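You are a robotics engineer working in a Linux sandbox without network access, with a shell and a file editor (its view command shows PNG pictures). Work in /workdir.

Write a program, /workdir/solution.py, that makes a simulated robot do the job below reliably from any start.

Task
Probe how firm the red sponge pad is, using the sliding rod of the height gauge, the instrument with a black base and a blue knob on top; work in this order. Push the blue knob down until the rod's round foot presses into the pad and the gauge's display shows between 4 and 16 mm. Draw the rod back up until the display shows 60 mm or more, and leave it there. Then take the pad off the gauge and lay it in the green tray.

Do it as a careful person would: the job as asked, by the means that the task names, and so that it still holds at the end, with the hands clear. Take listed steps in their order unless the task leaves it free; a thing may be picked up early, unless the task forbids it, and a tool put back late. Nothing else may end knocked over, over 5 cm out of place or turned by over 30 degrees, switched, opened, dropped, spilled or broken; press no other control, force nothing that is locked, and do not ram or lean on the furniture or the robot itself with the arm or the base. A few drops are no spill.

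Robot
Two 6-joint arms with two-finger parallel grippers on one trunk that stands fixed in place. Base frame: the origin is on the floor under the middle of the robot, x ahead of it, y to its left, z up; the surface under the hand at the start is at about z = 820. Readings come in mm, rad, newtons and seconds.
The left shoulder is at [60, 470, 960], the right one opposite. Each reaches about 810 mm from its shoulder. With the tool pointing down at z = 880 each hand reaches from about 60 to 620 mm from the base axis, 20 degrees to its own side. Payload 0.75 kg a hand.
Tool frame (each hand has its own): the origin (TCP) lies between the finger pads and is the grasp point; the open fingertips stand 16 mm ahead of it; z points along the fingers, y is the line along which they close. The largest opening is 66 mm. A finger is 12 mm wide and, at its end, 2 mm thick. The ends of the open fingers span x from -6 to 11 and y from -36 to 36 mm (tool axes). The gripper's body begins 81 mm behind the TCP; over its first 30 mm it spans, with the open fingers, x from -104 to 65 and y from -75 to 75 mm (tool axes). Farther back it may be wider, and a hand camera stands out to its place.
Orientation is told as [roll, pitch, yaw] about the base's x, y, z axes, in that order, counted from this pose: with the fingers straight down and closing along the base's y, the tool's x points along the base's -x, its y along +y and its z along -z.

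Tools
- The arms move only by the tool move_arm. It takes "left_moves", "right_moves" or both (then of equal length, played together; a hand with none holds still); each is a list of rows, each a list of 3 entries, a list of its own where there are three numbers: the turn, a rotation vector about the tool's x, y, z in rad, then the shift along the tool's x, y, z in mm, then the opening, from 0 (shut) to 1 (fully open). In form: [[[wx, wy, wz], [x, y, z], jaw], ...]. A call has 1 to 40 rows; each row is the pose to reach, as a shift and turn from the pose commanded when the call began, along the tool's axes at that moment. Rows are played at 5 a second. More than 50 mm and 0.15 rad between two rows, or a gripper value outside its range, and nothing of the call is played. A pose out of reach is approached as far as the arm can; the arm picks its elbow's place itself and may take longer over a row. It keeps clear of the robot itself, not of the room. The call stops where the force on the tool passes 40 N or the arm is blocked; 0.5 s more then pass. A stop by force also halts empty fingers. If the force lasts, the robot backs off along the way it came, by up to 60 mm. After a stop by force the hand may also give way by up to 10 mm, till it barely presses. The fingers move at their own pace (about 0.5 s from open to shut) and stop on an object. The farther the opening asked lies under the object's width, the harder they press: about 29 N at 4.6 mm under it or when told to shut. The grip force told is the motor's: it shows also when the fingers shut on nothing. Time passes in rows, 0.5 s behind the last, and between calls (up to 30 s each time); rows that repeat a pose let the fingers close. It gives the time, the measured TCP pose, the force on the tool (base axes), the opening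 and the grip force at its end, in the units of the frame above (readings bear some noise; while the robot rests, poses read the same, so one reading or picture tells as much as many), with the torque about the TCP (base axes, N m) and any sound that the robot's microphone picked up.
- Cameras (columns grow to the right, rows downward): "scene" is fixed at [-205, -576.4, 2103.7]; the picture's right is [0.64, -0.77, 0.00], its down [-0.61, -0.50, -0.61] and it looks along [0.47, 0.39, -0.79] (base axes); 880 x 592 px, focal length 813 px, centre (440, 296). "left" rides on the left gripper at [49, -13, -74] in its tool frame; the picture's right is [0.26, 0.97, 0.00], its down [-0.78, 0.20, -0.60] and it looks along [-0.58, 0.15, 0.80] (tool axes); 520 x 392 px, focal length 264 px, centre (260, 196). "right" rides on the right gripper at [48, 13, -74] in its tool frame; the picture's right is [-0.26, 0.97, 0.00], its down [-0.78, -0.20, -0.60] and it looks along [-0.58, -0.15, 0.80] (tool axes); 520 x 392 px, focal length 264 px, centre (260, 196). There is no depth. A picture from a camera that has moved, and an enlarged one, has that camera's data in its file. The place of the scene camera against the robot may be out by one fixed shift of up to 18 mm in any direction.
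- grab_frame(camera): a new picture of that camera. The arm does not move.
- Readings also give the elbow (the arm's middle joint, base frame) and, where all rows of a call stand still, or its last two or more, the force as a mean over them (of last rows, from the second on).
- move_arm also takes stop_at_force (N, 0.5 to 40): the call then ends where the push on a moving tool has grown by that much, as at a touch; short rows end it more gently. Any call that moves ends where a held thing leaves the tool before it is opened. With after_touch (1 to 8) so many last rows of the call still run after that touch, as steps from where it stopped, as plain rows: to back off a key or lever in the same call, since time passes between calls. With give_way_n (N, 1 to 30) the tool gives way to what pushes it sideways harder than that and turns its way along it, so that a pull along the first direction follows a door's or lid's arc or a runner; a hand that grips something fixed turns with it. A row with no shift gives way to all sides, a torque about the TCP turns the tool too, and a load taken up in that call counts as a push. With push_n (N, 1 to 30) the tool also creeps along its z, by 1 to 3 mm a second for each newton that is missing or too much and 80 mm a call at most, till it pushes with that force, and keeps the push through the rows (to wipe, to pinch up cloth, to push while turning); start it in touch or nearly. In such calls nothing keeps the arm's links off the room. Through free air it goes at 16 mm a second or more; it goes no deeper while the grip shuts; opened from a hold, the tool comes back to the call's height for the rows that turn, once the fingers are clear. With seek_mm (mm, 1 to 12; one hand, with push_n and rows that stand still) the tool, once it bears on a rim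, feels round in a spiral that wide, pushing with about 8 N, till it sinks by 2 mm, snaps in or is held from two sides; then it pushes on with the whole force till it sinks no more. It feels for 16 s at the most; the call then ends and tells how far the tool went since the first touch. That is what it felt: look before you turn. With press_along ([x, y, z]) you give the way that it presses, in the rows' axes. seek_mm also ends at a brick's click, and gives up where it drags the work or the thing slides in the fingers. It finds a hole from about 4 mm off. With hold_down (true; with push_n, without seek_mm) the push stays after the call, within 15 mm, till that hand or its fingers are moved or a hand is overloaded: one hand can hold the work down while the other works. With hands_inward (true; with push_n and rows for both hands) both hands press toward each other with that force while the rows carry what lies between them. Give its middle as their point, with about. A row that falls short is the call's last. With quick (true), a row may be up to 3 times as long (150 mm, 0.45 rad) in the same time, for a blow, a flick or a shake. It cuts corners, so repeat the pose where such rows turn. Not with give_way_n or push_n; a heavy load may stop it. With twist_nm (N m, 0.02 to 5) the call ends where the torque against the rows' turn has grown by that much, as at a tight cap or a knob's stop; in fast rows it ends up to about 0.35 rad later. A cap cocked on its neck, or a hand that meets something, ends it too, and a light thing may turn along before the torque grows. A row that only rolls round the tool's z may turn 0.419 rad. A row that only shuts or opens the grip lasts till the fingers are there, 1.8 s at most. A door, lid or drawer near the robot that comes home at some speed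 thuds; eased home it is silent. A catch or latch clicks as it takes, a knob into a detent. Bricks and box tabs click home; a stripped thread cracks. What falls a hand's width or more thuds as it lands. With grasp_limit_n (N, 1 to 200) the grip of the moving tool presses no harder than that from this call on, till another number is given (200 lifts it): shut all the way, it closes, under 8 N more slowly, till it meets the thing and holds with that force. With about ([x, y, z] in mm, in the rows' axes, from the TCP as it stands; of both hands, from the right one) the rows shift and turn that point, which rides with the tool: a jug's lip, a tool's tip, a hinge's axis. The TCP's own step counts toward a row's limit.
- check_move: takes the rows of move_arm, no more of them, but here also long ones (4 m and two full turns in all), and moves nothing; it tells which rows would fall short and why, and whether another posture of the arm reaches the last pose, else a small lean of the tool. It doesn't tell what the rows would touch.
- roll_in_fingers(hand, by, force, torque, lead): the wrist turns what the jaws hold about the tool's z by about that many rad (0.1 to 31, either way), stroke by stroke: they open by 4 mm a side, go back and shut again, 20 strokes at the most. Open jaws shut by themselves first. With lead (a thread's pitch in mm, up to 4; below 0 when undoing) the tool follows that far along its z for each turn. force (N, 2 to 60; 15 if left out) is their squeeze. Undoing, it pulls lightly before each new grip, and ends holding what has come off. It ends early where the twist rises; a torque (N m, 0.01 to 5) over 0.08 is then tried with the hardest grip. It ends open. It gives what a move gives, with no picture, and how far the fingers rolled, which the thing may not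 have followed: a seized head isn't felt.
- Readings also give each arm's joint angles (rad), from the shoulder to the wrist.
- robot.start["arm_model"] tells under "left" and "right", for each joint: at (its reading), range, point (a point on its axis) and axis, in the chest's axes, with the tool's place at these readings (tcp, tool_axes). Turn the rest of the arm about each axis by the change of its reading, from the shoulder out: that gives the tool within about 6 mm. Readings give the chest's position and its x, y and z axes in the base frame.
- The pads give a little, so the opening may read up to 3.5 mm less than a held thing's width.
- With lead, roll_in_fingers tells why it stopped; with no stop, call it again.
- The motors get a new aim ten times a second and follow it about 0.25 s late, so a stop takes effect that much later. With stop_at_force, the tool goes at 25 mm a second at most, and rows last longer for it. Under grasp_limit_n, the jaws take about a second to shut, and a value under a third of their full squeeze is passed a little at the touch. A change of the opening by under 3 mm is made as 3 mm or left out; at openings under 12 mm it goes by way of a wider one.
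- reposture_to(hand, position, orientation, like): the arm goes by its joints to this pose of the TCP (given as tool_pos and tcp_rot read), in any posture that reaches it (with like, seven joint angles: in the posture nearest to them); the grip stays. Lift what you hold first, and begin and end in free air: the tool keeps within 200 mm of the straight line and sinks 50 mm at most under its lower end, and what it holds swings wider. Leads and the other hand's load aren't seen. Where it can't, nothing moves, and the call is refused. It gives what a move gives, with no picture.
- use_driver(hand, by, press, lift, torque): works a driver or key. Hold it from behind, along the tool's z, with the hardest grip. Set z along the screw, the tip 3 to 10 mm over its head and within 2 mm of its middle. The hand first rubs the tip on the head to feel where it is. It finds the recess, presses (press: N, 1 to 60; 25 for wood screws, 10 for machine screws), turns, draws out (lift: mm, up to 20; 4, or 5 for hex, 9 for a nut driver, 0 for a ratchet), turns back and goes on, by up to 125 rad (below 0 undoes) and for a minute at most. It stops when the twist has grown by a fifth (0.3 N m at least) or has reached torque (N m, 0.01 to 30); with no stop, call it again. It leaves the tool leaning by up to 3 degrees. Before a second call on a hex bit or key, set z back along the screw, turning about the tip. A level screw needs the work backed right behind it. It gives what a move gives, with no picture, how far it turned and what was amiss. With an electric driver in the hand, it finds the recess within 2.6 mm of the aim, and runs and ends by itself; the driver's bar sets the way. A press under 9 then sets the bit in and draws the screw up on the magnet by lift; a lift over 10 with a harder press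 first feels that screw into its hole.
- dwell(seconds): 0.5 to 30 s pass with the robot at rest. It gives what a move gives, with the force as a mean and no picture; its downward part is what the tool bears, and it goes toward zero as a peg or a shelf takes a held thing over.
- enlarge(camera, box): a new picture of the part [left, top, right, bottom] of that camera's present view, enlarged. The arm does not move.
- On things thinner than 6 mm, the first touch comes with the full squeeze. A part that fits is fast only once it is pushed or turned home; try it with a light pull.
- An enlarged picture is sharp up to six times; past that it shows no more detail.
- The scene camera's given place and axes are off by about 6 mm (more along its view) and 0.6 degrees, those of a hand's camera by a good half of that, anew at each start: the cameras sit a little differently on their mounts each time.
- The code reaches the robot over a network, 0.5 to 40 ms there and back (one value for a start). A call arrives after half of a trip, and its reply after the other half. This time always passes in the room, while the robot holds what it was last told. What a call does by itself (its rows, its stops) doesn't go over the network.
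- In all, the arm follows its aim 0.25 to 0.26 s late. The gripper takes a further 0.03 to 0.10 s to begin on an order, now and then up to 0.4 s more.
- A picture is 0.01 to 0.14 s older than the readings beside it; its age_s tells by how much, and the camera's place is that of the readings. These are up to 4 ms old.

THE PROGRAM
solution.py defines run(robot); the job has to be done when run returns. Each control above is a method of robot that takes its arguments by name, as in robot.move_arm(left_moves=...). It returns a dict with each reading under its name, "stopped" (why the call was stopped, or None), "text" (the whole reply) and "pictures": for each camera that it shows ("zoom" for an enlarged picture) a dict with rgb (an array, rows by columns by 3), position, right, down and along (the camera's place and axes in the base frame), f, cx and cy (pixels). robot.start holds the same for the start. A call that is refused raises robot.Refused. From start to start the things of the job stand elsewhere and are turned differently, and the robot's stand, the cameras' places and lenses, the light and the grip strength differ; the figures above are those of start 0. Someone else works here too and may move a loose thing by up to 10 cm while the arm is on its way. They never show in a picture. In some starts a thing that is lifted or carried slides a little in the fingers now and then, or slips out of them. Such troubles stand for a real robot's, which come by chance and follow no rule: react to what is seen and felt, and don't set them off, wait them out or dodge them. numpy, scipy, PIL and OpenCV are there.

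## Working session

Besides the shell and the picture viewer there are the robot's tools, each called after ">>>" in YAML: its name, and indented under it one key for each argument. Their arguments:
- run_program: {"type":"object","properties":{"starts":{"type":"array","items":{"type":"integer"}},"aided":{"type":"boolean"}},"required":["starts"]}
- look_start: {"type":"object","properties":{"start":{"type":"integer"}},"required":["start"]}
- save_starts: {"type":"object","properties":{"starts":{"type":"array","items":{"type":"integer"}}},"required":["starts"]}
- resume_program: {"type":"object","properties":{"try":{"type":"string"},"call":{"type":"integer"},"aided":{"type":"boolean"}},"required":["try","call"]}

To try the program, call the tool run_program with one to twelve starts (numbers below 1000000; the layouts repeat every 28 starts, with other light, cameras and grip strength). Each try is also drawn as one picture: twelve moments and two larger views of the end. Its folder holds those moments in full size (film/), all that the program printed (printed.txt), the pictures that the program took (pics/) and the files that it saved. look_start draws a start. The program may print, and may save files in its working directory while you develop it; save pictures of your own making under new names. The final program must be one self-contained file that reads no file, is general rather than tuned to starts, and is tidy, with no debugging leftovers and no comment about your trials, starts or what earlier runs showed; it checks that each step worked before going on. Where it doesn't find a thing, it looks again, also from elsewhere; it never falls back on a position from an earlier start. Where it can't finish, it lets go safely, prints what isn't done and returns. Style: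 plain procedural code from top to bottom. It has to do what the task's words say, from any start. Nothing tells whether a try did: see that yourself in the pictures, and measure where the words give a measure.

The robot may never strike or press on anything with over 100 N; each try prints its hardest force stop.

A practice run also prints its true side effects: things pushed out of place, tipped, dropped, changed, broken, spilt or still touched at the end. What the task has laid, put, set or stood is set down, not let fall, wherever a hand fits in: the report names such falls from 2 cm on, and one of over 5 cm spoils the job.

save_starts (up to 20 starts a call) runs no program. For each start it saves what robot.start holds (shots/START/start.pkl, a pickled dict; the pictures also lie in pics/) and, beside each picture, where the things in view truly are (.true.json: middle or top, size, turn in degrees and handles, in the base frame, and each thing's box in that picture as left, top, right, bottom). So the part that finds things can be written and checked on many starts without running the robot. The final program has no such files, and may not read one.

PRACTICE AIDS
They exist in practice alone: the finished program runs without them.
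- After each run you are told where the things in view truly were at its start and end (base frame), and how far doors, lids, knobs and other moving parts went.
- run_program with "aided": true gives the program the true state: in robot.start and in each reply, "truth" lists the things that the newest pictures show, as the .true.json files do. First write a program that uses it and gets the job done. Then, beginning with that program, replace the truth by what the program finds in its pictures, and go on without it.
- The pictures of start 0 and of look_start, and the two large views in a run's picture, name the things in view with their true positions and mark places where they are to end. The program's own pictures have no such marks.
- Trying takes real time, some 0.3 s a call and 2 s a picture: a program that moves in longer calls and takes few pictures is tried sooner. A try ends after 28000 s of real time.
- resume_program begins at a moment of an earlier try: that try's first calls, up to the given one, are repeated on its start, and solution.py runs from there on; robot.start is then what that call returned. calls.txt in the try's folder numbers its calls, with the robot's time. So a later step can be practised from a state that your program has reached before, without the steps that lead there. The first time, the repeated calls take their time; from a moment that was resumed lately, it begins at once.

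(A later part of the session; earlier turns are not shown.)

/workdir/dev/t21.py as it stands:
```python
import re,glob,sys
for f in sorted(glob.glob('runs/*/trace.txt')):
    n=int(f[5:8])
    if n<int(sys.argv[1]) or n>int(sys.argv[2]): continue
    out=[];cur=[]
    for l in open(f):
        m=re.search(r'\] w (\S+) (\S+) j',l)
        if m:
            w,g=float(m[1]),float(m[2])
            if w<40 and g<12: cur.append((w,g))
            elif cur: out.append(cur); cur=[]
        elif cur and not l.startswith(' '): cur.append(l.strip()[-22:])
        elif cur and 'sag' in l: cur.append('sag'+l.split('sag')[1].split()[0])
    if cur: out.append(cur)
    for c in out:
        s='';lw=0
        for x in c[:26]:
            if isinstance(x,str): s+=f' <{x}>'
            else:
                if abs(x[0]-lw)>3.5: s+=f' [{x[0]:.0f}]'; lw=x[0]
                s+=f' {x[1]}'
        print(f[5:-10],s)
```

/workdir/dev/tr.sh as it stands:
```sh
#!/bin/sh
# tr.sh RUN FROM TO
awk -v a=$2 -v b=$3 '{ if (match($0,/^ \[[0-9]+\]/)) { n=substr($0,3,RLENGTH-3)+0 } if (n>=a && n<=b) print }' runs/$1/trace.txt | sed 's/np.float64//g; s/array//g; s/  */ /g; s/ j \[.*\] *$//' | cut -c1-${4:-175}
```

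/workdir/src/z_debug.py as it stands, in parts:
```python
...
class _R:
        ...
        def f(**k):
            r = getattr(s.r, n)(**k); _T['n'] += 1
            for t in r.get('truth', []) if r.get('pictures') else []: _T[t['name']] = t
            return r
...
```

>>> run_program:
  starts: [280024,291225,302426,313627,324800,336001,347202,358403,369604,380805,392006,403207]

```text
start 280024: the program ran to its end; ended at 115 s after 110 calls; force stops 0; side effects: none; picture: runs/040_start280024/film.png
truly, at the start (base frame, mm): gauge plunger middle [533.0, -210.0, 1026.0], slid to 1.3 (shut 0.0, open 70.0); scouring pad middle [513.0, -210.0, 868.0]; green tray top [385.0, 225.0, 823.0], turned -77.0 degrees; green tray middle [385.0, 225.0, 840.0], turned -77.0 degrees
truly, at the end (base frame, mm): gauge plunger middle [533.0, -209.0, 1023.0], slid to 4.7 (shut 0.0, open 70.0); scouring pad middle [377.0, 274.0, 832.0]; green tray top [385.0, 225.0, 823.0], turned -77.0 degrees; green tray middle [385.0, 225.0, 840.0], turned -77.0 degrees
truly, parts that move: gauge plunger slides from 0 (shut) to 70 (open) mm: 1.3 at the start, 1.3 to 56.8 on the way, 4.7 at the end; round table index button slides from 0 (shut) to 4 (open) mm: -0 at the start, -0 to -0 on the way, -0 at the end; round table power switch turns from 0 (shut) to 90 (open) degrees: 0 at the start, 0 to 0 on the way, 0 at the end; scale tare button slides from 0 (shut) to 4 (open) mm: -0 at the start, -0 to -0 on the way, -0 at the end; scale power button slides from 0 (shut) to 4 (open) mm: -0 at the start, -0 to -0 on the way, -0 at the end; small round table turns from 0 (shut) to 360 (open) degrees: -0 at the start, -0 to -0 on the way, -0 at the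 end
Rod pressed down: the display shows 13.2 mm.
The rod is up: the display shows 65.5 mm.
The pad lies in the tray.
The rod is up: the display shows 65.3 mm.
Done.

start 291225: the program ran to its end; ended at 87 s after 83 calls; force stops 0; side effects: none; picture: runs/040_start291225/film.png
truly, at the start (base frame, mm): gauge plunger middle [533.0, -260.0, 1026.0], slid to 1.3 (shut 0.0, open 70.0); scouring pad middle [513.0, -260.0, 868.0]; green tray top [390.0, 129.0, 823.0], turned 63.0 degrees; height gauge middle [560.0, -260.0, 960.0], turned -90.0 degrees
truly, at the end (base frame, mm): gauge plunger middle [533.0, -260.0, 1025.0], slid to 2.8 (shut 0.0, open 70.0); scouring pad middle [368.0, 123.0, 832.0]; green tray top [388.0, 127.0, 823.0], turned 63.0 degrees; height gauge middle [560.0, -260.0, 960.0], turned -90.0 degrees
truly, parts that move: gauge plunger slides from 0 (shut) to 70 (open) mm: 1.3 at the start, 1.3 to 56.6 on the way, 2.8 at the end; round table index button slides from 0 (shut) to 4 (open) mm: -0 at the start, -0 to -0 on the way, -0 at the end; round table power switch turns from 0 (shut) to 90 (open) degrees: 0 at the start, 0 to 0 on the way, 0 at the end; small round table turns from 0 (shut) to 360 (open) degrees: -0 at the start, -0 to -0 on the way, -0 at the end
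Rod pressed down: the display shows 13.4 mm.
The rod is up: the display shows 67.4 mm.
The pad lies in the tray.
The rod is up: the display shows 67.2 mm.
Done.

start 302426: the program ran to its end; ended at 76 s after 74 calls; force stops 0; side effects: none; picture: runs/040_start302426/film.png
truly, at the start (base frame, mm): gauge plunger middle [533.0, -210.0, 1026.0], slid to 1.3 (shut 0.0, open 70.0); scouring pad middle [513.0, -210.0, 868.0]; green tray top [349.0, 1.0, 823.0], turned -171.0 degrees
truly, at the end (base frame, mm): gauge plunger middle [533.0, -210.0, 1022.0], slid to 5.4 (shut 0.0, open 70.0); scouring pad middle [306.0, 5.0, 832.0]; green tray top [349.0, 1.0, 823.0], turned -171.0 degrees; steel flange middle [637.0, 325.0, 891.0], turned -90.0 degrees
truly, parts that move: gauge plunger slides from 0 (shut) to 70 (open) mm: 1.3 at the start, 1.3 to 57.6 on the way, 5.4 at the end; round table index button slides from 0 (shut) to 4 (open) mm: -0 at the start, -0 to -0 on the way, -0 at the end; round table power switch turns from 0 (shut) to 90 (open) degrees: 0 at the start, 0 to 0 on the way, 0 at the end
Rod pressed down: the display shows 12.4 mm.
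The rod is up: the display shows 64.8 mm.
The pad lies in the tray.
The rod is up: the display shows 64.6 mm.
Done.

start 313627: the program ran to its end; ended at 78 s after 77 calls; force stops 0; side effects: none; picture: runs/040_start313627/film.png
truly, at the start (base frame, mm): gauge plunger middle [583.0, -210.0, 1026.0], slid to 1.3 (shut 0.0, open 70.0); scouring pad middle [563.0, -210.0, 868.0]; green tray top [398.0, 62.0, 823.0], turned 113.0 degrees
truly, at the end (base frame, mm): gauge plunger middle [583.0, -210.0, 1024.0], slid to 3.6 (shut 0.0, open 70.0); scouring pad middle [397.0, 81.0, 832.0]; green tray top [398.0, 62.0, 823.0], turned 113.0 degrees
truly, parts that move: gauge plunger slides from 0 (shut) to 70 (open) mm: 1.3 at the start, 1.3 to 56.6 on the way, 3.6 at the end; round table index button slides from 0 (shut) to 4 (open) mm: -0 at the start, -0 to -0 on the way, -0 at the end; round table power switch turns from 0 (shut) to 90 (open) degrees: 0 at the start, 0 to 0 on the way, 0 at the end
Rod pressed down: the display shows 13.4 mm.
The rod is up: the display shows 66.6 mm.
The pad lies in the tray.
The rod is up: the display shows 66.4 mm.
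Done.

start 324800: the program ran to its end; ended at 113 s after 109 calls; force stops 0; side effects: none; picture: runs/040_start324800/film.png
truly, at the start (base frame, mm): gauge plunger middle [533.0, -260.0, 1026.0], slid to 1.3 (shut 0.0, open 70.0); scouring pad middle [513.0, -260.0, 868.0]; green tray top [386.0, -3.0, 823.0], turned 85.0 degrees; height gauge middle [560.0, -260.0, 960.0], turned -90.0 degrees
truly, at the end (base frame, mm): gauge plunger middle [533.0, -260.0, 1024.0], slid to 3.2 (shut 0.0, open 70.0); scouring pad middle [385.0, -16.0, 832.0]; green tray top [384.0, -7.0, 823.0], turned 85.0 degrees; height gauge middle [560.0, -260.0, 960.0], turned -90.0 degrees
truly, parts that move: gauge plunger slides from 0 (shut) to 70 (open) mm: 1.3 at the start, 1.3 to 56.7 on the way, 3.2 at the end; round table index button slides from 0 (shut) to 4 (open) mm: -0 at the start, -0 to -0 on the way, -0 at the end; round table power switch turns from 0 (shut) to 90 (open) degrees: 0 at the start, 0 to 0 on the way, 0 at the end; upper bench drawer slides from 0 (shut) to 360 (open) mm: 0 at the start, 0 to 0 on the way, 0 at the end
Rod pressed down: the display shows 13.3 mm.
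The rod is up: the display shows 67.1 mm.
The pad is slipping; putting it down for a new hold.
The pad lies in the tray.
The rod is up: the display shows 66.8 mm.
Done.

start 336001: the program ran to its end; ended at 110 s after 103 calls; force stops 0; side effects: none; picture: runs/040_start336001/film.png
truly, at the start (base frame, mm): gauge plunger middle [533.0, -210.0, 1026.0], slid to 1.3 (shut 0.0, open 70.0); scouring pad middle [513.0, -210.0, 868.0]; green tray top [357.0, 209.0, 823.0], turned -8.0 degrees; green tray middle [357.0, 209.0, 840.0], turned -8.0 degrees
truly, at the end (base frame, mm): gauge plunger middle [533.0, -209.0, 1025.0], slid to 2.8 (shut 0.0, open 70.0); scouring pad middle [394.0, 209.0, 832.0]; green tray top [355.0, 211.0, 823.0], turned -7.0 degrees; green tray middle [355.0, 211.0, 840.0], turned -7.0 degrees; steel flange middle [637.0, 325.0, 891.0], turned -90.0 degrees
truly, parts that move: gauge plunger slides from 0 (shut) to 70 (open) mm: 1.3 at the start, 1.3 to 56.7 on the way, 2.8 at the end; round table index button slides from 0 (shut) to 4 (open) mm: -0 at the start, -0 to -0 on the way, -0 at the end; round table power switch turns from 0 (shut) to 90 (open) degrees: 0 at the start, 0 to 0 on the way, 0 at the end; small round table turns from 0 (shut) to 360 (open) degrees: -0 at the start, -0 to -0 on the way, -0 at the end
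Rod pressed down: the display shows 13.3 mm.
The rod is up: the display shows 67.4 mm.
The pad lies in the tray.
The rod is up: the display shows 67.2 mm.
Done.

start 347202: the program ran to its end; ended at 87 s after 84 calls; force stops 0; side effects: none; picture: runs/040_start347202/film.png
truly, at the start (base frame, mm): gauge plunger middle [533.0, -210.0, 1026.0], slid to 1.3 (shut 0.0, open 70.0); scouring pad middle [513.0, -210.0, 868.0]; green tray top [329.0, 198.0, 823.0], turned -88.0 degrees; green tray middle [329.0, 198.0, 840.0], turned -88.0 degrees
truly, at the end (base frame, mm): gauge plunger middle [533.0, -209.0, 1022.0], slid to 4.9 (shut 0.0, open 70.0); scouring pad middle [321.0, 157.0, 832.0]; green tray top [329.0, 198.0, 823.0], turned -88.0 degrees; green tray middle [329.0, 198.0, 840.0], turned -88.0 degrees
truly, parts that move: gauge plunger slides from 0 (shut) to 70 (open) mm: 1.3 at the start, 1.3 to 57.7 on the way, 4.9 at the end; round table index button slides from 0 (shut) to 4 (open) mm: -0 at the start, -0 to -0 on the way, -0 at the end; round table power switch turns from 0 (shut) to 90 (open) degrees: 0 at the start, 0 to 0 on the way, 0 at the end
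Rod pressed down: the display shows 12.3 mm.
The rod is up: the display shows 65.2 mm.
The pad lies in the tray.
The rod is up: the display shows 65.1 mm.
Done.

start 358403: the program ran to its end; ended at 85 s after 79 calls; force stops 0; side effects: none; picture: runs/040_start358403/film.png
truly, at the start (base frame, mm): gauge plunger middle [583.0, -210.0, 1026.0], slid to 1.3 (shut 0.0, open 70.0); scouring pad middle [563.0, -210.0, 868.0]; green tray top [424.0, 207.0, 823.0], turned 45.0 degrees; green tray middle [424.0, 207.0, 840.0], turned 45.0 degrees
truly, at the end (base frame, mm): gauge plunger middle [583.0, -210.0, 1024.0], slid to 3.2 (shut 0.0, open 70.0); scouring pad middle [394.0, 213.0, 832.0]; green tray top [426.0, 210.0, 823.0], turned 45.0 degrees; green tray middle [426.0, 210.0, 840.0], turned 45.0 degrees
truly, parts that move: gauge plunger slides from 0 (shut) to 70 (open) mm: 1.3 at the start, 1.3 to 57 on the way, 3.2 at the end; round table index button slides from 0 (shut) to 4 (open) mm: -0 at the start, -0 to -0 on the way, -0 at the end; round table power switch turns from 0 (shut) to 90 (open) degrees: 0 at the start, 0 to 0 on the way, 0 at the end
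Rod pressed down: the display shows 13.1 mm.
The rod is up: the display shows 66.9 mm.
The pad lies in the tray.
The rod is up: the display shows 66.8 mm.
Done.

start 369604: the program ran to its end; ended at 89 s after 86 calls; force stops 0; side effects: none; picture: runs/040_start369604/film.png
truly, at the start (base frame, mm): gauge plunger middle [533.0, -210.0, 1026.0], slid to 1.3 (shut 0.0, open 70.0); scouring pad middle [513.0, -210.0, 868.0]; green tray top [411.0, 120.0, 823.0], turned -94.0 degrees
truly, at the end (base frame, mm): gauge plunger middle [533.0, -210.0, 1022.0], slid to 5.0 (shut 0.0, open 70.0); scouring pad middle [409.0, 171.0, 832.0]; green tray top [411.0, 119.0, 823.0], turned -94.0 degrees; steel flange middle [637.0, 325.0, 891.0], turned -90.0 degrees
truly, parts that move: gauge plunger slides from 0 (shut) to 70 (open) mm: 1.3 at the start, 1.3 to 57.8 on the way, 5 at the end; round table index button slides from 0 (shut) to 4 (open) mm: -0 at the start, -0 to -0 on the way, -0 at the end; round table power switch turns from 0 (shut) to 90 (open) degrees: 0 at the start, 0 to 0 on the way, 0 at the end; small round table turns from 0 (shut) to 360 (open) degrees: -0 at the start, -0 to -0 on the way, -0 at the end
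Rod pressed down: the display shows 12.2 mm.
The rod is up: the display shows 65.2 mm.
The pad lies in the tray.
The rod is up: the display shows 65.0 mm.
Done.

start 380805: the program ran to its end; ended at 83 s after 81 calls; force stops 0; side effects: none; picture: runs/040_start380805/film.png
truly, at the start (base frame, mm): gauge plunger middle [533.0, -210.0, 1026.0], slid to 1.3 (shut 0.0, open 70.0); scouring pad middle [513.0, -210.0, 868.0]; green tray top [373.0, 121.0, 823.0], turned -23.0 degrees
truly, at the end (base frame, mm): gauge plunger middle [533.0, -209.0, 1025.0], slid to 2.7 (shut 0.0, open 70.0); scouring pad middle [330.0, 152.0, 832.0]; green tray top [371.0, 119.0, 823.0], turned -23.0 degrees; steel flange middle [637.0, 325.0, 891.0], turned -90.0 degrees
truly, parts that move: gauge plunger slides from 0 (shut) to 70 (open) mm: 1.3 at the start, 1.3 to 57.7 on the way, 2.7 at the end; round table index button slides from 0 (shut) to 4 (open) mm: -0 at the start, -0 to -0 on the way, -0 at the end; round table power switch turns from 0 (shut) to 90 (open) degrees: 0 at the start, 0 to 0 on the way, 0 at the end
Rod pressed down: the display shows 12.3 mm.
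The rod is up: the display shows 67.5 mm.
The pad lies in the tray.
The rod is up: the display shows 67.3 mm.
Done.

start 392006: the program ran to its end; ended at 82 s after 77 calls; force stops 0; side effects: none; picture: runs/040_start392006/film.png
truly, at the start (base frame, mm): gauge plunger middle [533.0, -260.0, 1026.0], slid to 1.3 (shut 0.0, open 70.0); scouring pad middle [513.0, -260.0, 868.0]; green tray top [324.0, 99.0, 823.0], turned -75.0 degrees; height gauge middle [560.0, -260.0, 960.0], turned -90.0 degrees
truly, at the end (base frame, mm): gauge plunger middle [533.0, -259.0, 1025.0], slid to 2.1 (shut 0.0, open 70.0); scouring pad middle [325.0, 131.0, 832.0]; green tray top [324.0, 99.0, 823.0], turned -75.0 degrees; height gauge middle [560.0, -259.0, 960.0], turned -90.0 degrees
truly, parts that move: gauge plunger slides from 0 (shut) to 70 (open) mm: 1.3 at the start, 1.3 to 56.9 on the way, 2.1 at the end; round table index button slides from 0 (shut) to 4 (open) mm: -0 at the start, -0 to -0 on the way, -0 at the end; round table power switch turns from 0 (shut) to 90 (open) degrees: 0 at the start, 0 to 0 on the way, 0 at the end; scale tare button slides from 0 (shut) to 4 (open) mm: -0 at the start, -0 to -0 on the way, -0 at the end
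Rod pressed down: the display shows 13.1 mm.
The rod is up: the display shows 68.1 mm.
The pad lies in the tray.
The rod is up: the display shows 67.9 mm.
Done.

start 403207: the program ran to its end; ended at 84 s after 80 calls; force stops 0; side effects: none; picture: runs/040_start403207/film.png
truly, at the start (base frame, mm): gauge plunger middle [533.0, -260.0, 1026.0], slid to 1.3 (shut 0.0, open 70.0); scouring pad middle [513.0, -260.0, 868.0]; green tray top [368.0, 33.0, 823.0], turned -14.0 degrees; height gauge middle [560.0, -260.0, 960.0], turned -90.0 degrees
truly, at the end (base frame, mm): gauge plunger middle [533.0, -260.0, 1024.0], slid to 3.3 (shut 0.0, open 70.0); scouring pad middle [331.0, 34.0, 832.0]; green tray top [368.0, 33.0, 823.0], turned -14.0 degrees; height gauge middle [560.0, -260.0, 960.0], turned -90.0 degrees
truly, parts that move: gauge plunger slides from 0 (shut) to 70 (open) mm: 1.3 at the start, 1.3 to 57 on the way, 3.3 at the end; round table index button slides from 0 (shut) to 4 (open) mm: -0 at the start, -0 to -0 on the way, -0 at the end; round table power switch turns from 0 (shut) to 90 (open) degrees: 0 at the start, 0 to 0 on the way, 0 at the end
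Rod pressed down: the display shows 13.0 mm.
The rod is up: the display shows 66.8 mm.
The pad lies in the tray.
The rod is up: the display shows 66.7 mm.
Done.
```

>>> run_program:
  starts: [517343,83921,662519,271828,914159,35791,748210,159357,428571,999331,606061,123457]

```text
start 517343: the program ran to its end; ended at 131 s after 118 calls; force stops 0; side effects: none; picture: runs/041_start517343/film.png
truly, at the start (base frame, mm): gauge plunger middle [533.0, -210.0, 1026.0], slid to 1.3 (shut 0.0, open 70.0); scouring pad middle [513.0, -210.0, 868.0]; green tray top [335.0, 152.0, 823.0], turned -110.0 degrees
truly, at the end (base frame, mm): gauge plunger middle [533.0, -209.0, 1024.0], slid to 3.0 (shut 0.0, open 70.0); scouring pad middle [332.0, 120.0, 832.0]; green tray top [335.0, 152.0, 823.0], turned -110.0 degrees; steel flange middle [637.0, 325.0, 891.0], turned -90.0 degrees
truly, parts that move: gauge plunger slides from 0 (shut) to 70 (open) mm: 1.3 at the start, 1.3 to 56.6 on the way, 3 at the end; round table index button slides from 0 (shut) to 4 (open) mm: -0 at the start, -0 to -0 on the way, -0 at the end; round table power switch turns from 0 (shut) to 90 (open) degrees: 0 at the start, 0 to 0 on the way, 0 at the end; upper bench drawer slides from 0 (shut) to 360 (open) mm: 0 at the start, 0 to 0 on the way, 0 at the end
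Rod pressed down: the display shows 13.4 mm.
The rod is up: the display shows 67.2 mm.
The pad is slipping; putting it down for a new hold.
Trying to lay the pad in the tray: the pad is not in the fingers.
The pad lies in the tray.
The rod is up: the display shows 67.0 mm.
Done.

start 83921: the program ran to its end; ended at 81 s after 79 calls; force stops 0; side effects: none; picture: runs/041_start83921/film.png
truly, at the start (base frame, mm): gauge plunger middle [533.0, -210.0, 1026.0], slid to 1.3 (shut 0.0, open 70.0); scouring pad middle [513.0, -210.0, 868.0]; green tray top [373.0, 121.0, 823.0], turned -23.0 degrees
truly, at the end (base frame, mm): gauge plunger middle [533.0, -210.0, 1024.0], slid to 3.1 (shut 0.0, open 70.0); scouring pad middle [335.0, 149.0, 832.0]; green tray top [370.0, 117.0, 823.0], turned -23.0 degrees; steel flange middle [637.0, 325.0, 891.0], turned -90.0 degrees
truly, parts that move: gauge plunger slides from 0 (shut) to 70 (open) mm: 1.3 at the start, 1.3 to 57.2 on the way, 3.1 at the end; round table index button slides from 0 (shut) to 4 (open) mm: -0 at the start, -0 to -0 on the way, -0 at the end; round table power switch turns from 0 (shut) to 90 (open) degrees: 0 at the start, 0 to 0 on the way, 0 at the end
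Rod pressed down: the display shows 12.8 mm.
The rod is up: the display shows 67.0 mm.
The pad lies in the tray.
The rod is up: the display shows 66.9 mm.
Done.

start 662519: the program ran to its end; ended at 118 s after 108 calls; force stops 0; side effects: none; picture: runs/041_start662519/film.png
truly, at the start (base frame, mm): gauge plunger middle [533.0, -210.0, 1026.0], slid to 1.3 (shut 0.0, open 70.0); scouring pad middle [513.0, -210.0, 868.0]; green tray top [379.0, 108.0, 823.0], turned 77.0 degrees
truly, at the end (base frame, mm): gauge plunger middle [533.0, -208.0, 1023.0], slid to 4.6 (shut 0.0, open 70.0); scouring pad middle [392.0, 70.0, 832.0]; green tray top [379.0, 108.0, 823.0], turned 77.0 degrees; steel flange middle [637.0, 325.0, 891.0], turned -90.0 degrees
truly, parts that move: gauge plunger slides from 0 (shut) to 70 (open) mm: 1.3 at the start, 1.3 to 57.2 on the way, 4.6 at the end; round table index button slides from 0 (shut) to 4 (open) mm: -0 at the start, -0 to -0 on the way, -0 at the end; round table power switch turns from 0 (shut) to 90 (open) degrees: 0 at the start, 0 to 0 on the way, 0 at the end; upper bench drawer slides from 0 (shut) to 360 (open) mm: 0 at the start, 0 to 0 on the way, 0 at the end; small round table turns from 0 (shut) to 360 (open) degrees: -0 at the start, -0 to -0 on the way, -0 at the end
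Rod pressed down: the display shows 12.8 mm.
The rod is up: the display shows 65.6 mm.
The pad is slipping; putting it down for a new hold.
The pad lies in the tray.
The rod is up: the display shows 65.4 mm.
Done.

start 271828: the program ran to its end; ended at 88 s after 84 calls; force stops 0; side effects: none; picture: runs/041_start271828/film.png
truly, at the start (base frame, mm): gauge plunger middle [533.0, -210.0, 1026.0], slid to 1.3 (shut 0.0, open 70.0); scouring pad middle [513.0, -210.0, 868.0]; green tray top [411.0, 120.0, 823.0], turned -94.0 degrees
truly, at the end (base frame, mm): gauge plunger middle [534.0, -208.0, 1022.0], slid to 5.1 (shut 0.0, open 70.0); scouring pad middle [416.0, 181.0, 832.0]; green tray top [411.0, 120.0, 823.0], turned -94.0 degrees; steel flange middle [637.0, 325.0, 891.0], turned -90.0 degrees
truly, parts that move: gauge plunger slides from 0 (shut) to 70 (open) mm: 1.3 at the start, 1.3 to 56.7 on the way, 5.1 at the end; round table index button slides from 0 (shut) to 4 (open) mm: -0 at the start, -0 to -0 on the way, -0 at the end; round table power switch turns from 0 (shut) to 90 (open) degrees: 0 at the start, 0 to 0 on the way, 0 at the end; small round table turns from 0 (shut) to 360 (open) degrees: -0 at the start, -0 to -0 on the way, -0 at the end; scale power button slides from 0 (shut) to 4 (open) mm: -0 at the start, -0 to -0 on the way, -0 at the end
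Rod pressed down: the display shows 13.3 mm.
The rod is up: the display shows 65.0 mm.
The pad lies in the tray.
The rod is up: the display shows 64.9 mm.
Done.

start 914159: the program ran to its end; ended at 126 s after 115 calls; force stops 0; side effects: none; picture: runs/041_start914159/film.png
truly, at the start (base frame, mm): gauge plunger middle [533.0, -210.0, 1026.0], slid to 1.3 (shut 0.0, open 70.0); scouring pad middle [513.0, -210.0, 868.0]; green tray top [335.0, 152.0, 823.0], turned -110.0 degrees
truly, at the end (base frame, mm): gauge plunger middle [533.0, -210.0, 1023.0], slid to 4.0 (shut 0.0, open 70.0); scouring pad middle [325.0, 114.0, 832.0]; green tray top [335.0, 152.0, 823.0], turned -110.0 degrees; steel flange middle [637.0, 325.0, 891.0], turned -90.0 degrees
truly, parts that move: gauge plunger slides from 0 (shut) to 70 (open) mm: 1.3 at the start, 1.3 to 57.1 on the way, 4 at the end; round table index button slides from 0 (shut) to 4 (open) mm: -0 at the start, -0 to -0 on the way, -0 at the end; round table power switch turns from 0 (shut) to 90 (open) degrees: 0 at the start, 0 to 0 on the way, 0 at the end; upper bench drawer slides from 0 (shut) to 360 (open) mm: 0 at the start, 0 to 0 on the way, 0 at the end
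Rod pressed down: the display shows 12.9 mm.
The rod is up: the display shows 66.2 mm.
The pad is slipping; putting it down for a new hold.
Trying to lay the pad in the tray: the pad is not in the fingers.
The pad lies in the tray.
The rod is up: the display shows 66.0 mm.
Done.

start 35791: the program ran to its end; ended at 78 s after 73 calls; force stops 0; side effects: none; picture: runs/041_start35791/film.png
truly, at the start (base frame, mm): gauge plunger middle [533.0, -260.0, 1026.0], slid to 1.3 (shut 0.0, open 70.0); scouring pad middle [513.0, -260.0, 868.0]; green tray top [368.0, 33.0, 823.0], turned -14.0 degrees; height gauge middle [560.0, -260.0, 960.0], turned -90.0 degrees
truly, at the end (base frame, mm): gauge plunger middle [533.0, -259.0, 1023.0], slid to 4.1 (shut 0.0, open 70.0); scouring pad middle [328.0, 37.0, 832.0]; green tray top [368.0, 33.0, 823.0], turned -14.0 degrees; height gauge middle [560.0, -259.0, 960.0], turned -90.0 degrees
truly, parts that move: gauge plunger slides from 0 (shut) to 70 (open) mm: 1.3 at the start, 1.3 to 56.9 on the way, 4.1 at the end; round table index button slides from 0 (shut) to 4 (open) mm: -0 at the start, -0 to -0 on the way, -0 at the end; round table power switch turns from 0 (shut) to 90 (open) degrees: 0 at the start, 0 to 0 on the way, 0 at the end
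Rod pressed down: the display shows 13.1 mm.
The rod is up: the display shows 66.1 mm.
The pad lies in the tray.
The rod is up: the display shows 65.9 mm.
Done.

start 748210: the program ran to its end; ended at 114 s after 105 calls; force stops 0; side effects: none; picture: runs/041_start748210/film.png
truly, at the start (base frame, mm): gauge plunger middle [533.0, -210.0, 1026.0], slid to 1.3 (shut 0.0, open 70.0); scouring pad middle [513.0, -210.0, 868.0]; green tray top [332.0, 183.0, 823.0], turned 2.0 degrees; green tray middle [332.0, 183.0, 840.0], turned 2.0 degrees
truly, at the end (base frame, mm): gauge plunger middle [534.0, -208.0, 1024.0], slid to 3.6 (shut 0.0, open 70.0); scouring pad middle [297.0, 180.0, 832.0]; green tray top [332.0, 183.0, 823.0], turned 2.0 degrees; green tray middle [332.0, 183.0, 840.0], turned 2.0 degrees
truly, parts that move: gauge plunger slides from 0 (shut) to 70 (open) mm: 1.3 at the start, 1.3 to 57.4 on the way, 3.6 at the end; round table index button slides from 0 (shut) to 4 (open) mm: -0 at the start, -0 to -0 on the way, -0 at the end; round table power switch turns from 0 (shut) to 90 (open) degrees: 0 at the start, 0 to 0 on the way, 0 at the end; upper bench drawer slides from 0 (shut) to 360 (open) mm: 0 at the start, 0 to 0 on the way, 0 at the end
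Rod pressed down: the display shows 12.6 mm.
The rod is up: the display shows 66.7 mm.
Trying to lay the pad in the tray: the pad is not in the fingers.
The pad lies in the tray.
The rod is up: the display shows 66.4 mm.
Done.

start 159357: the program ran to its end; ended at 108 s after 103 calls; force stops 0; side effects: none; picture: runs/041_start159357/film.png
truly, at the start (base frame, mm): gauge plunger middle [533.0, -210.0, 1026.0], slid to 1.3 (shut 0.0, open 70.0); scouring pad middle [513.0, -210.0, 868.0]; green tray top [386.0, 190.0, 823.0], turned 22.0 degrees; green tray middle [386.0, 190.0, 840.0], turned 22.0 degrees
truly, at the end (base frame, mm): gauge plunger middle [533.0, -209.0, 1023.0], slid to 4.1 (shut 0.0, open 70.0); scouring pad middle [352.0, 179.0, 832.0]; green tray top [383.0, 192.0, 823.0], turned 22.0 degrees; green tray middle [383.0, 192.0, 840.0], turned 22.0 degrees; steel flange middle [637.0, 325.0, 891.0], turned -90.0 degrees
truly, parts that move: gauge plunger slides from 0 (shut) to 70 (open) mm: 1.3 at the start, 1.3 to 57.8 on the way, 4.1 at the end; round table index button slides from 0 (shut) to 4 (open) mm: -0 at the start, -0 to -0 on the way, -0 at the end; round table power switch turns from 0 (shut) to 90 (open) degrees: 0 at the start, 0 to 0 on the way, 0 at the end; small round table turns from 0 (shut) to 360 (open) degrees: -0 at the start, -0 to -0 on the way, -0 at the end
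Rod pressed down: the display shows 12.2 mm.
The rod is up: the display shows 66.0 mm.
The pad lies in the tray.
The rod is up: the display shows 65.9 mm.
Done.

start 428571: the program ran to its end; ended at 87 s after 80 calls; force stops 0; side effects: none; picture: runs/041_start428571/film.png
truly, at the start (base frame, mm): gauge plunger middle [583.0, -210.0, 1026.0], slid to 1.3 (shut 0.0, open 70.0); scouring pad middle [563.0, -210.0, 868.0]; green tray top [424.0, 207.0, 823.0], turned 45.0 degrees; green tray middle [424.0, 207.0, 840.0], turned 45.0 degrees
truly, at the end (base frame, mm): gauge plunger middle [583.0, -210.0, 1025.0], slid to 2.6 (shut 0.0, open 70.0); scouring pad middle [393.0, 209.0, 832.0]; green tray top [424.0, 207.0, 823.0], turned 45.0 degrees; green tray middle [424.0, 207.0, 840.0], turned 45.0 degrees
truly, parts that move: gauge plunger slides from 0 (shut) to 70 (open) mm: 1.3 at the start, 1.3 to 57 on the way, 2.6 at the end; round table index button slides from 0 (shut) to 4 (open) mm: -0 at the start, -0 to -0 on the way, -0 at the end; round table power switch turns from 0 (shut) to 90 (open) degrees: 0 at the start, 0 to 0 on the way, 0 at the end
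Rod pressed down: the display shows 13.0 mm.
The rod is up: the display shows 67.6 mm.
The pad lies in the tray.
The rod is up: the display shows 67.4 mm.
Done.

start 999331: the program ran to its end; ended at 82 s after 83 calls; force stops 0; side effects: none; picture: runs/041_start999331/film.png
truly, at the start (base frame, mm): gauge plunger middle [533.0, -210.0, 1026.0], slid to 1.3 (shut 0.0, open 70.0); scouring pad middle [513.0, -210.0, 868.0]; green tray top [379.0, 108.0, 823.0], turned 77.0 degrees
truly, at the end (base frame, mm): gauge plunger middle [533.0, -209.0, 1023.0], slid to 4.6 (shut 0.0, open 70.0); scouring pad middle [388.0, 124.0, 832.0]; green tray top [379.0, 108.0, 823.0], turned 77.0 degrees; steel flange middle [637.0, 325.0, 891.0], turned -90.0 degrees
truly, parts that move: gauge plunger slides from 0 (shut) to 70 (open) mm: 1.3 at the start, 1.3 to 57.4 on the way, 4.6 at the end; round table index button slides from 0 (shut) to 4 (open) mm: -0 at the start, -0 to -0 on the way, -0 at the end; round table power switch turns from 0 (shut) to 90 (open) degrees: 0 at the start, 0 to 0 on the way, 0 at the end; scale tare button slides from 0 (shut) to 4 (open) mm: -0 at the start, -0 to -0 on the way, -0 at the end; upper bench drawer slides from 0 (shut) to 360 (open) mm: 0 at the start, 0 to 0 on the way, 0 at the end; scale power button slides from 0 (shut) to 4 (open) mm: -0 at the start, -0 to -0 on the way, -0 at the end
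Rod pressed down: the display shows 12.6 mm.
The rod is up: the display shows 65.6 mm.
The pad lies in the tray.
The rod is up: the display shows 65.4 mm.
Done.

start 606061: the program ran to its end; ended at 84 s after 79 calls; force stops 0; side effects: none; picture: runs/041_start606061/film.png
truly, at the start (base frame, mm): gauge plunger middle [533.0, -210.0, 1026.0], slid to 1.3 (shut 0.0, open 70.0); scouring pad middle [513.0, -210.0, 868.0]; green tray top [357.0, 209.0, 823.0], turned -8.0 degrees; green tray middle [357.0, 209.0, 840.0], turned -8.0 degrees
truly, at the end (base frame, mm): gauge plunger middle [533.0, -210.0, 1024.0], slid to 3.3 (shut 0.0, open 70.0); scouring pad middle [320.0, 225.0, 832.0]; green tray top [356.0, 208.0, 823.0], turned -7.0 degrees; green tray middle [356.0, 208.0, 840.0], turned -7.0 degrees; steel flange middle [637.0, 325.0, 891.0], turned -90.0 degrees
truly, parts that move: gauge plunger slides from 0 (shut) to 70 (open) mm: 1.3 at the start, 1.3 to 57.2 on the way, 3.3 at the end; round table index button slides from 0 (shut) to 4 (open) mm: -0 at the start, -0 to -0 on the way, -0 at the end; round table power switch turns from 0 (shut) to 90 (open) degrees: 0 at the start, 0 to 0 on the way, 0 at the end
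Rod pressed down: the display shows 12.8 mm.
The rod is up: the display shows 66.8 mm.
The pad lies in the tray.
The rod is up: the display shows 66.7 mm.
Done.

start 123457: the program ran to its end; ended at 81 s after 80 calls; force stops 0; side effects: none; picture: runs/041_start123457/film.png
truly, at the start (base frame, mm): gauge plunger middle [533.0, -210.0, 1026.0], slid to 1.3 (shut 0.0, open 70.0); scouring pad middle [513.0, -210.0, 868.0]; green tray top [373.0, 121.0, 823.0], turned -23.0 degrees
truly, at the end (base frame, mm): gauge plunger middle [533.0, -210.0, 1023.0], slid to 4.8 (shut 0.0, open 70.0); scouring pad middle [342.0, 147.0, 832.0]; green tray top [369.0, 117.0, 823.0], turned -23.0 degrees; steel flange middle [637.0, 325.0, 891.0], turned -90.0 degrees
truly, parts that move: gauge plunger slides from 0 (shut) to 70 (open) mm: 1.3 at the start, 1.3 to 57.7 on the way, 4.8 at the end; round table index button slides from 0 (shut) to 4 (open) mm: -0 at the start, -0 to -0 on the way, -0 at the end; round table power switch turns from 0 (shut) to 90 (open) degrees: 0 at the start, 0 to 0 on the way, 0 at the end
Rod pressed down: the display shows 12.3 mm.
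The rod is up: the display shows 65.4 mm.
The pad lies in the tray.
The rod is up: the display shows 65.2 mm.
Done.
```

```bash
cd /workdir; python dev/t21.py 39 41 | grep -E "start(517343|662519|914159|748210|324800|190416|83921|271828|35791)" | cut -c1-200; dev/tr.sh 041_start748210 44 66 150; python - <<'E'
import glob,cv2,numpy as np,pickle
ims=[]
for r in ['041_start517343','041_start662519','041_start914159','040_start324800','039_start190416','041_start748210','041_start83921','041_start271828','041_start35791','041_start999331','041_start606061','041_start123457']:
    fs=sorted(glob.glob(f'runs/{r}/pics/*_right.png'))
    # first right picture after the three approach pictures that follow the second scene picture
    sc=sorted(glob.glob(f'runs/{r}/pics/*_scene.png'))[2]
    later=[f for f in fs if f.split('/')[-1]>sc.split('/')[-1]]
    im=cv2.imread(later[3])[40:340,110:410]; cv2.putText(im,r[9:]+' '+later[3][-13:-10],(5,20),0,.6,(0,255,255),2); ims.append(im)
cv2.imwrite('/tmp/m.png',np.vstack([np.hstack(ims[i:i+6]) for i in (0,6)]))
E
```

```text
039_start190416  [32] 3.0 1.8 1.4 0.5 [25] 0.6 0.9 <t down for a new hold.> <sag80> 1.3 0.6 0.6 0.1 [20] 0.1 [13] 0.0 <is not in the fingers.>
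039_start190416  [35] 2.7 2.0 1.7 <sag40> 1.8 <sag40> 1.4 1.4 1.5 1.2 2.0 1.9 2.1 1.7 1.7
040_start324800  [32] 3.1 1.3 0.7 0.7 [26] 1.0 1.0 <t down for a new hold.> <sag80> 0.7 0.7 0.4 0.9 0.1 0.4 0.3 0.2 0.0
040_start324800  [32] 2.8 1.9 1.9 <sag60> 1.7 2.1 <sag60> 2.0 1.8 2.3 2.0 2.7 2.1 1.5 1.5 2.0 2.4 2.9 2.1 2.2
041_start271828  [32] 2.9 1.7 2.2 1.6 1.6 <sag25> 2.5 2.2 <sag20> 1.8 1.7 1.5 1.4 1.5 1.0 1.3 1.0 1.3 0.7 0.8 1.1 1.8 1.2 1.3
041_start35791  [31] 2.7 1.9 1.7 2.1 1.9 <sag30> 1.8 <sag30> 2.2 1.3 1.5 2.1 2.3 1.9 1.4 1.4 1.8
041_start517343  [31] 2.9 1.3 0.9 0.3 0.9 <sag80> <t down for a new hold.> <sag80> 0.2 0.7 0.1 0.2 [27] 0.0 [20] 0.0 [13] 0.1 <is not in the fingers.>
041_start517343  [33] 2.8 1.8 1.8 <sag30> 1.7 2.0 1.9 <sag30> 0.8 2.1 1.5 2.1 2.5 1.6 2.0 1.3
041_start662519  [31] 4.0 1.1 0.8 0.3 [27] 0.9 0.8 <t down for a new hold.> <sag80> 0.9 0.7 0.7 0.2 [18] 1.1 1.9 0.7 1.3 0.5 0.2
041_start662519  [32] 3.4 2.1 1.5 <sag45> 1.2 1.5 1.7 <sag20> 1.2 1.1 1.9 0.8 0.3 0.2 0.3 0.2 0.0
041_start748210  [34] 2.8 1.0 0.9 0.0 [27] 0.0 [20] 0.0 [13] 0.0 <is not in the fingers.>
041_start748210  [32] 2.1 2.3 2.3 1.6 1.9 <sag30> 1.3 <sag30> 1.9 2.1 1.0 1.4 1.5 1.5 1.9 2.2 2.1 2.4 1.5 1.5 2.0
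041_start83921  [34] 2.5 1.5 1.6 1.7 1.8 <sag25> 1.9 2.1 <sag25> 2.1 1.9 1.6 1.7 2.2 1.7 1.3 2.5 2.9 2.3 2.8 2.1 1.9 1.8 1.4
041_start914159  [34] 2.3 1.8 1.5 [25] 1.1 1.1 1.1 0.6 <t down for a new hold.> <sag80> 0.9 0.8 0.4 0.1 [20] 0.1 [14] 0.0 <is not in the fingers.>
041_start914159  [34] 3.4 1.6 1.7 1.7 <sag45> 1.8 1.7 <sag45> 1.4 1.9 1.6 1.0 1.5 1.7 2.0 2.0 0.7 1.4
 [44] t=40.8 r to [ 486. -262.4 886.9] err [-0.4 -1.2 -1.1] [-0. -0.4 -0. ] F [-10.8, -5.3, 2.9] w 65.5 0.1
 [45] t=42.0 r to [ 496.3 -252.9 883.9] err [1.2 0.9 0.7] [-0. 0. -0.1] F [-5.3, -3.7, 3.3] w 65.5 0.0
 touch None
 [46] t=43.7 r to [ 500.8 -250.9 877.9] err [0. 0. 0.] [0. 0. 0.] F [-2.2, -0.9, 7.7] w 65.7 0.6
 [47] t=45.4 r to [ 500.8 -250.9 877.9] err [-0.4 0.9 0. ] [-0.2 -0. 0.5] F [-7.8, -2.3, 8.4] w 47.7 1.7
 [48] t=47.0 r to [ 500.4 -250. 877.9] err [0.2 0.4 0. ] [0.1 0.1 0.1] F [-4.3, -0.7, 6.7] w 33.6 2.8
 [48] hold right offset [ 5.5 6.9 -0. ] 
 [49] t=48.0 r to [ 481.3 -268.8 906.5] err [ -1.7 0.7 -18.1] [-1. 1.8 -0.3] F [11.8, 5.7, -7.9] w 33.2 1.0
 [50] hold right offset [6. 4.7 1.7] 
 [50] t=49.4 r to [ 481.3 -268.8 906.5] err [-1.1 -2. 1.4] [ 0.1 0.2 -0.1] F [2.6, -0.2, 0.8] w 33.2 0.9 j [ 92. 21. -110.] stopped in row 1 (right ha
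 [50] hold right offset [6. 4.7 1.7] 
 [51] t=51.0 r to [ 381.1 -252.8 930.5] err [ 3.8 -1.5 -5.8] [-0.3 0.4 -0.8] F [11.7, 5.5, -4.7] w 33.0 0.0
 [53] t=53.5 r to [ 383.9 -254.4 924.1] err [-1.8 0.4 -0.4] [-0. 0.3 0.4] F [8.1, 4.1, -5.3] w 26.9 0.0
 [55] t=56.4 r to [ 382. -253.9 923.8] err [-0.3 0.1 0.1] [-0. 0. 0.1] F [9.7, 2.1, -3.7] w 19.9 0.0
 [57] t=59.0 r to [ 381.6 -253.7 924. ] err [0. 0. 0.1] [-0. -0.1 -0.1] F [7.4, 1.2, -3.7] w 12.8 0.0
 [58] hold None offset None 
 !! check_hold the pad is not in the fingers
Trying to lay the pad in the tray: the pad is not in the fingers.
 [59] t=61.7 r to [ 381.6 -253.7 924.2] err [-0.1 0.2 0.2] [ 0.1 -0.1 0.1] F [6.6, 1.8, -4.2] w 65.9 0.0
 [60] t=62.6 r to [ 381.5 -253.5 952.4] err [-1.9 -1.5 -2.2] [-0.2 0.5 -0.3] F [0.3, 1.0, -7.5] w 65.9 0.1
 [61] t=63.8 r to [ 335.4 -316.6 1015.4] err [-0.7 2.5 5.3] [ 0.7 -1.1 0.4] F [11.0, 3.6, 1.0] w 65.9 0.1
 [62] t=66.3 r to [ 300.5 -469.5 1158.4] err [-1.7 -1.2 2.8] [ 0.8 -0.6 0.3] F [-7.7, 1.2, -9.8] w 65.9 0.1
 [63] gauge (([ 529.4, -220.8, 820. ]), (-1.0))
 [63] find green (([328. , 170.2, 840. ]), (1.8)) 1.0
 [63] find red (([ 500.1, -240.2, 848. ]), (88.7)) 0.84
 [63] find red (([ 495.8, -236.3, 868. ]), (88.6)) 0.84
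 pinch ('right', (([-29. , 13. , -4.5]), (-45.0), 40))
 [64] t=69.3 r to [ 411.8 -332.9 998.5] err [ 1.4 -5.9 4. ] [-0.5 -0.1 -0.5] F [-0.3, -1.5, 7.1] w 65.9 0.0
 [65] t=70.3 r to [ 435.7 -310.1 948.5] err [-1.6 2.8 -0.6] [-0.1 -0.3 -0. ] F [1.0, -2.1, 6.0] w 65.9 0.1
 [66] pad [ 503.4 -230.3 871.7] [1.6 1.2 2. ] [-0.4 -0.3 87.2] 1.0 
```

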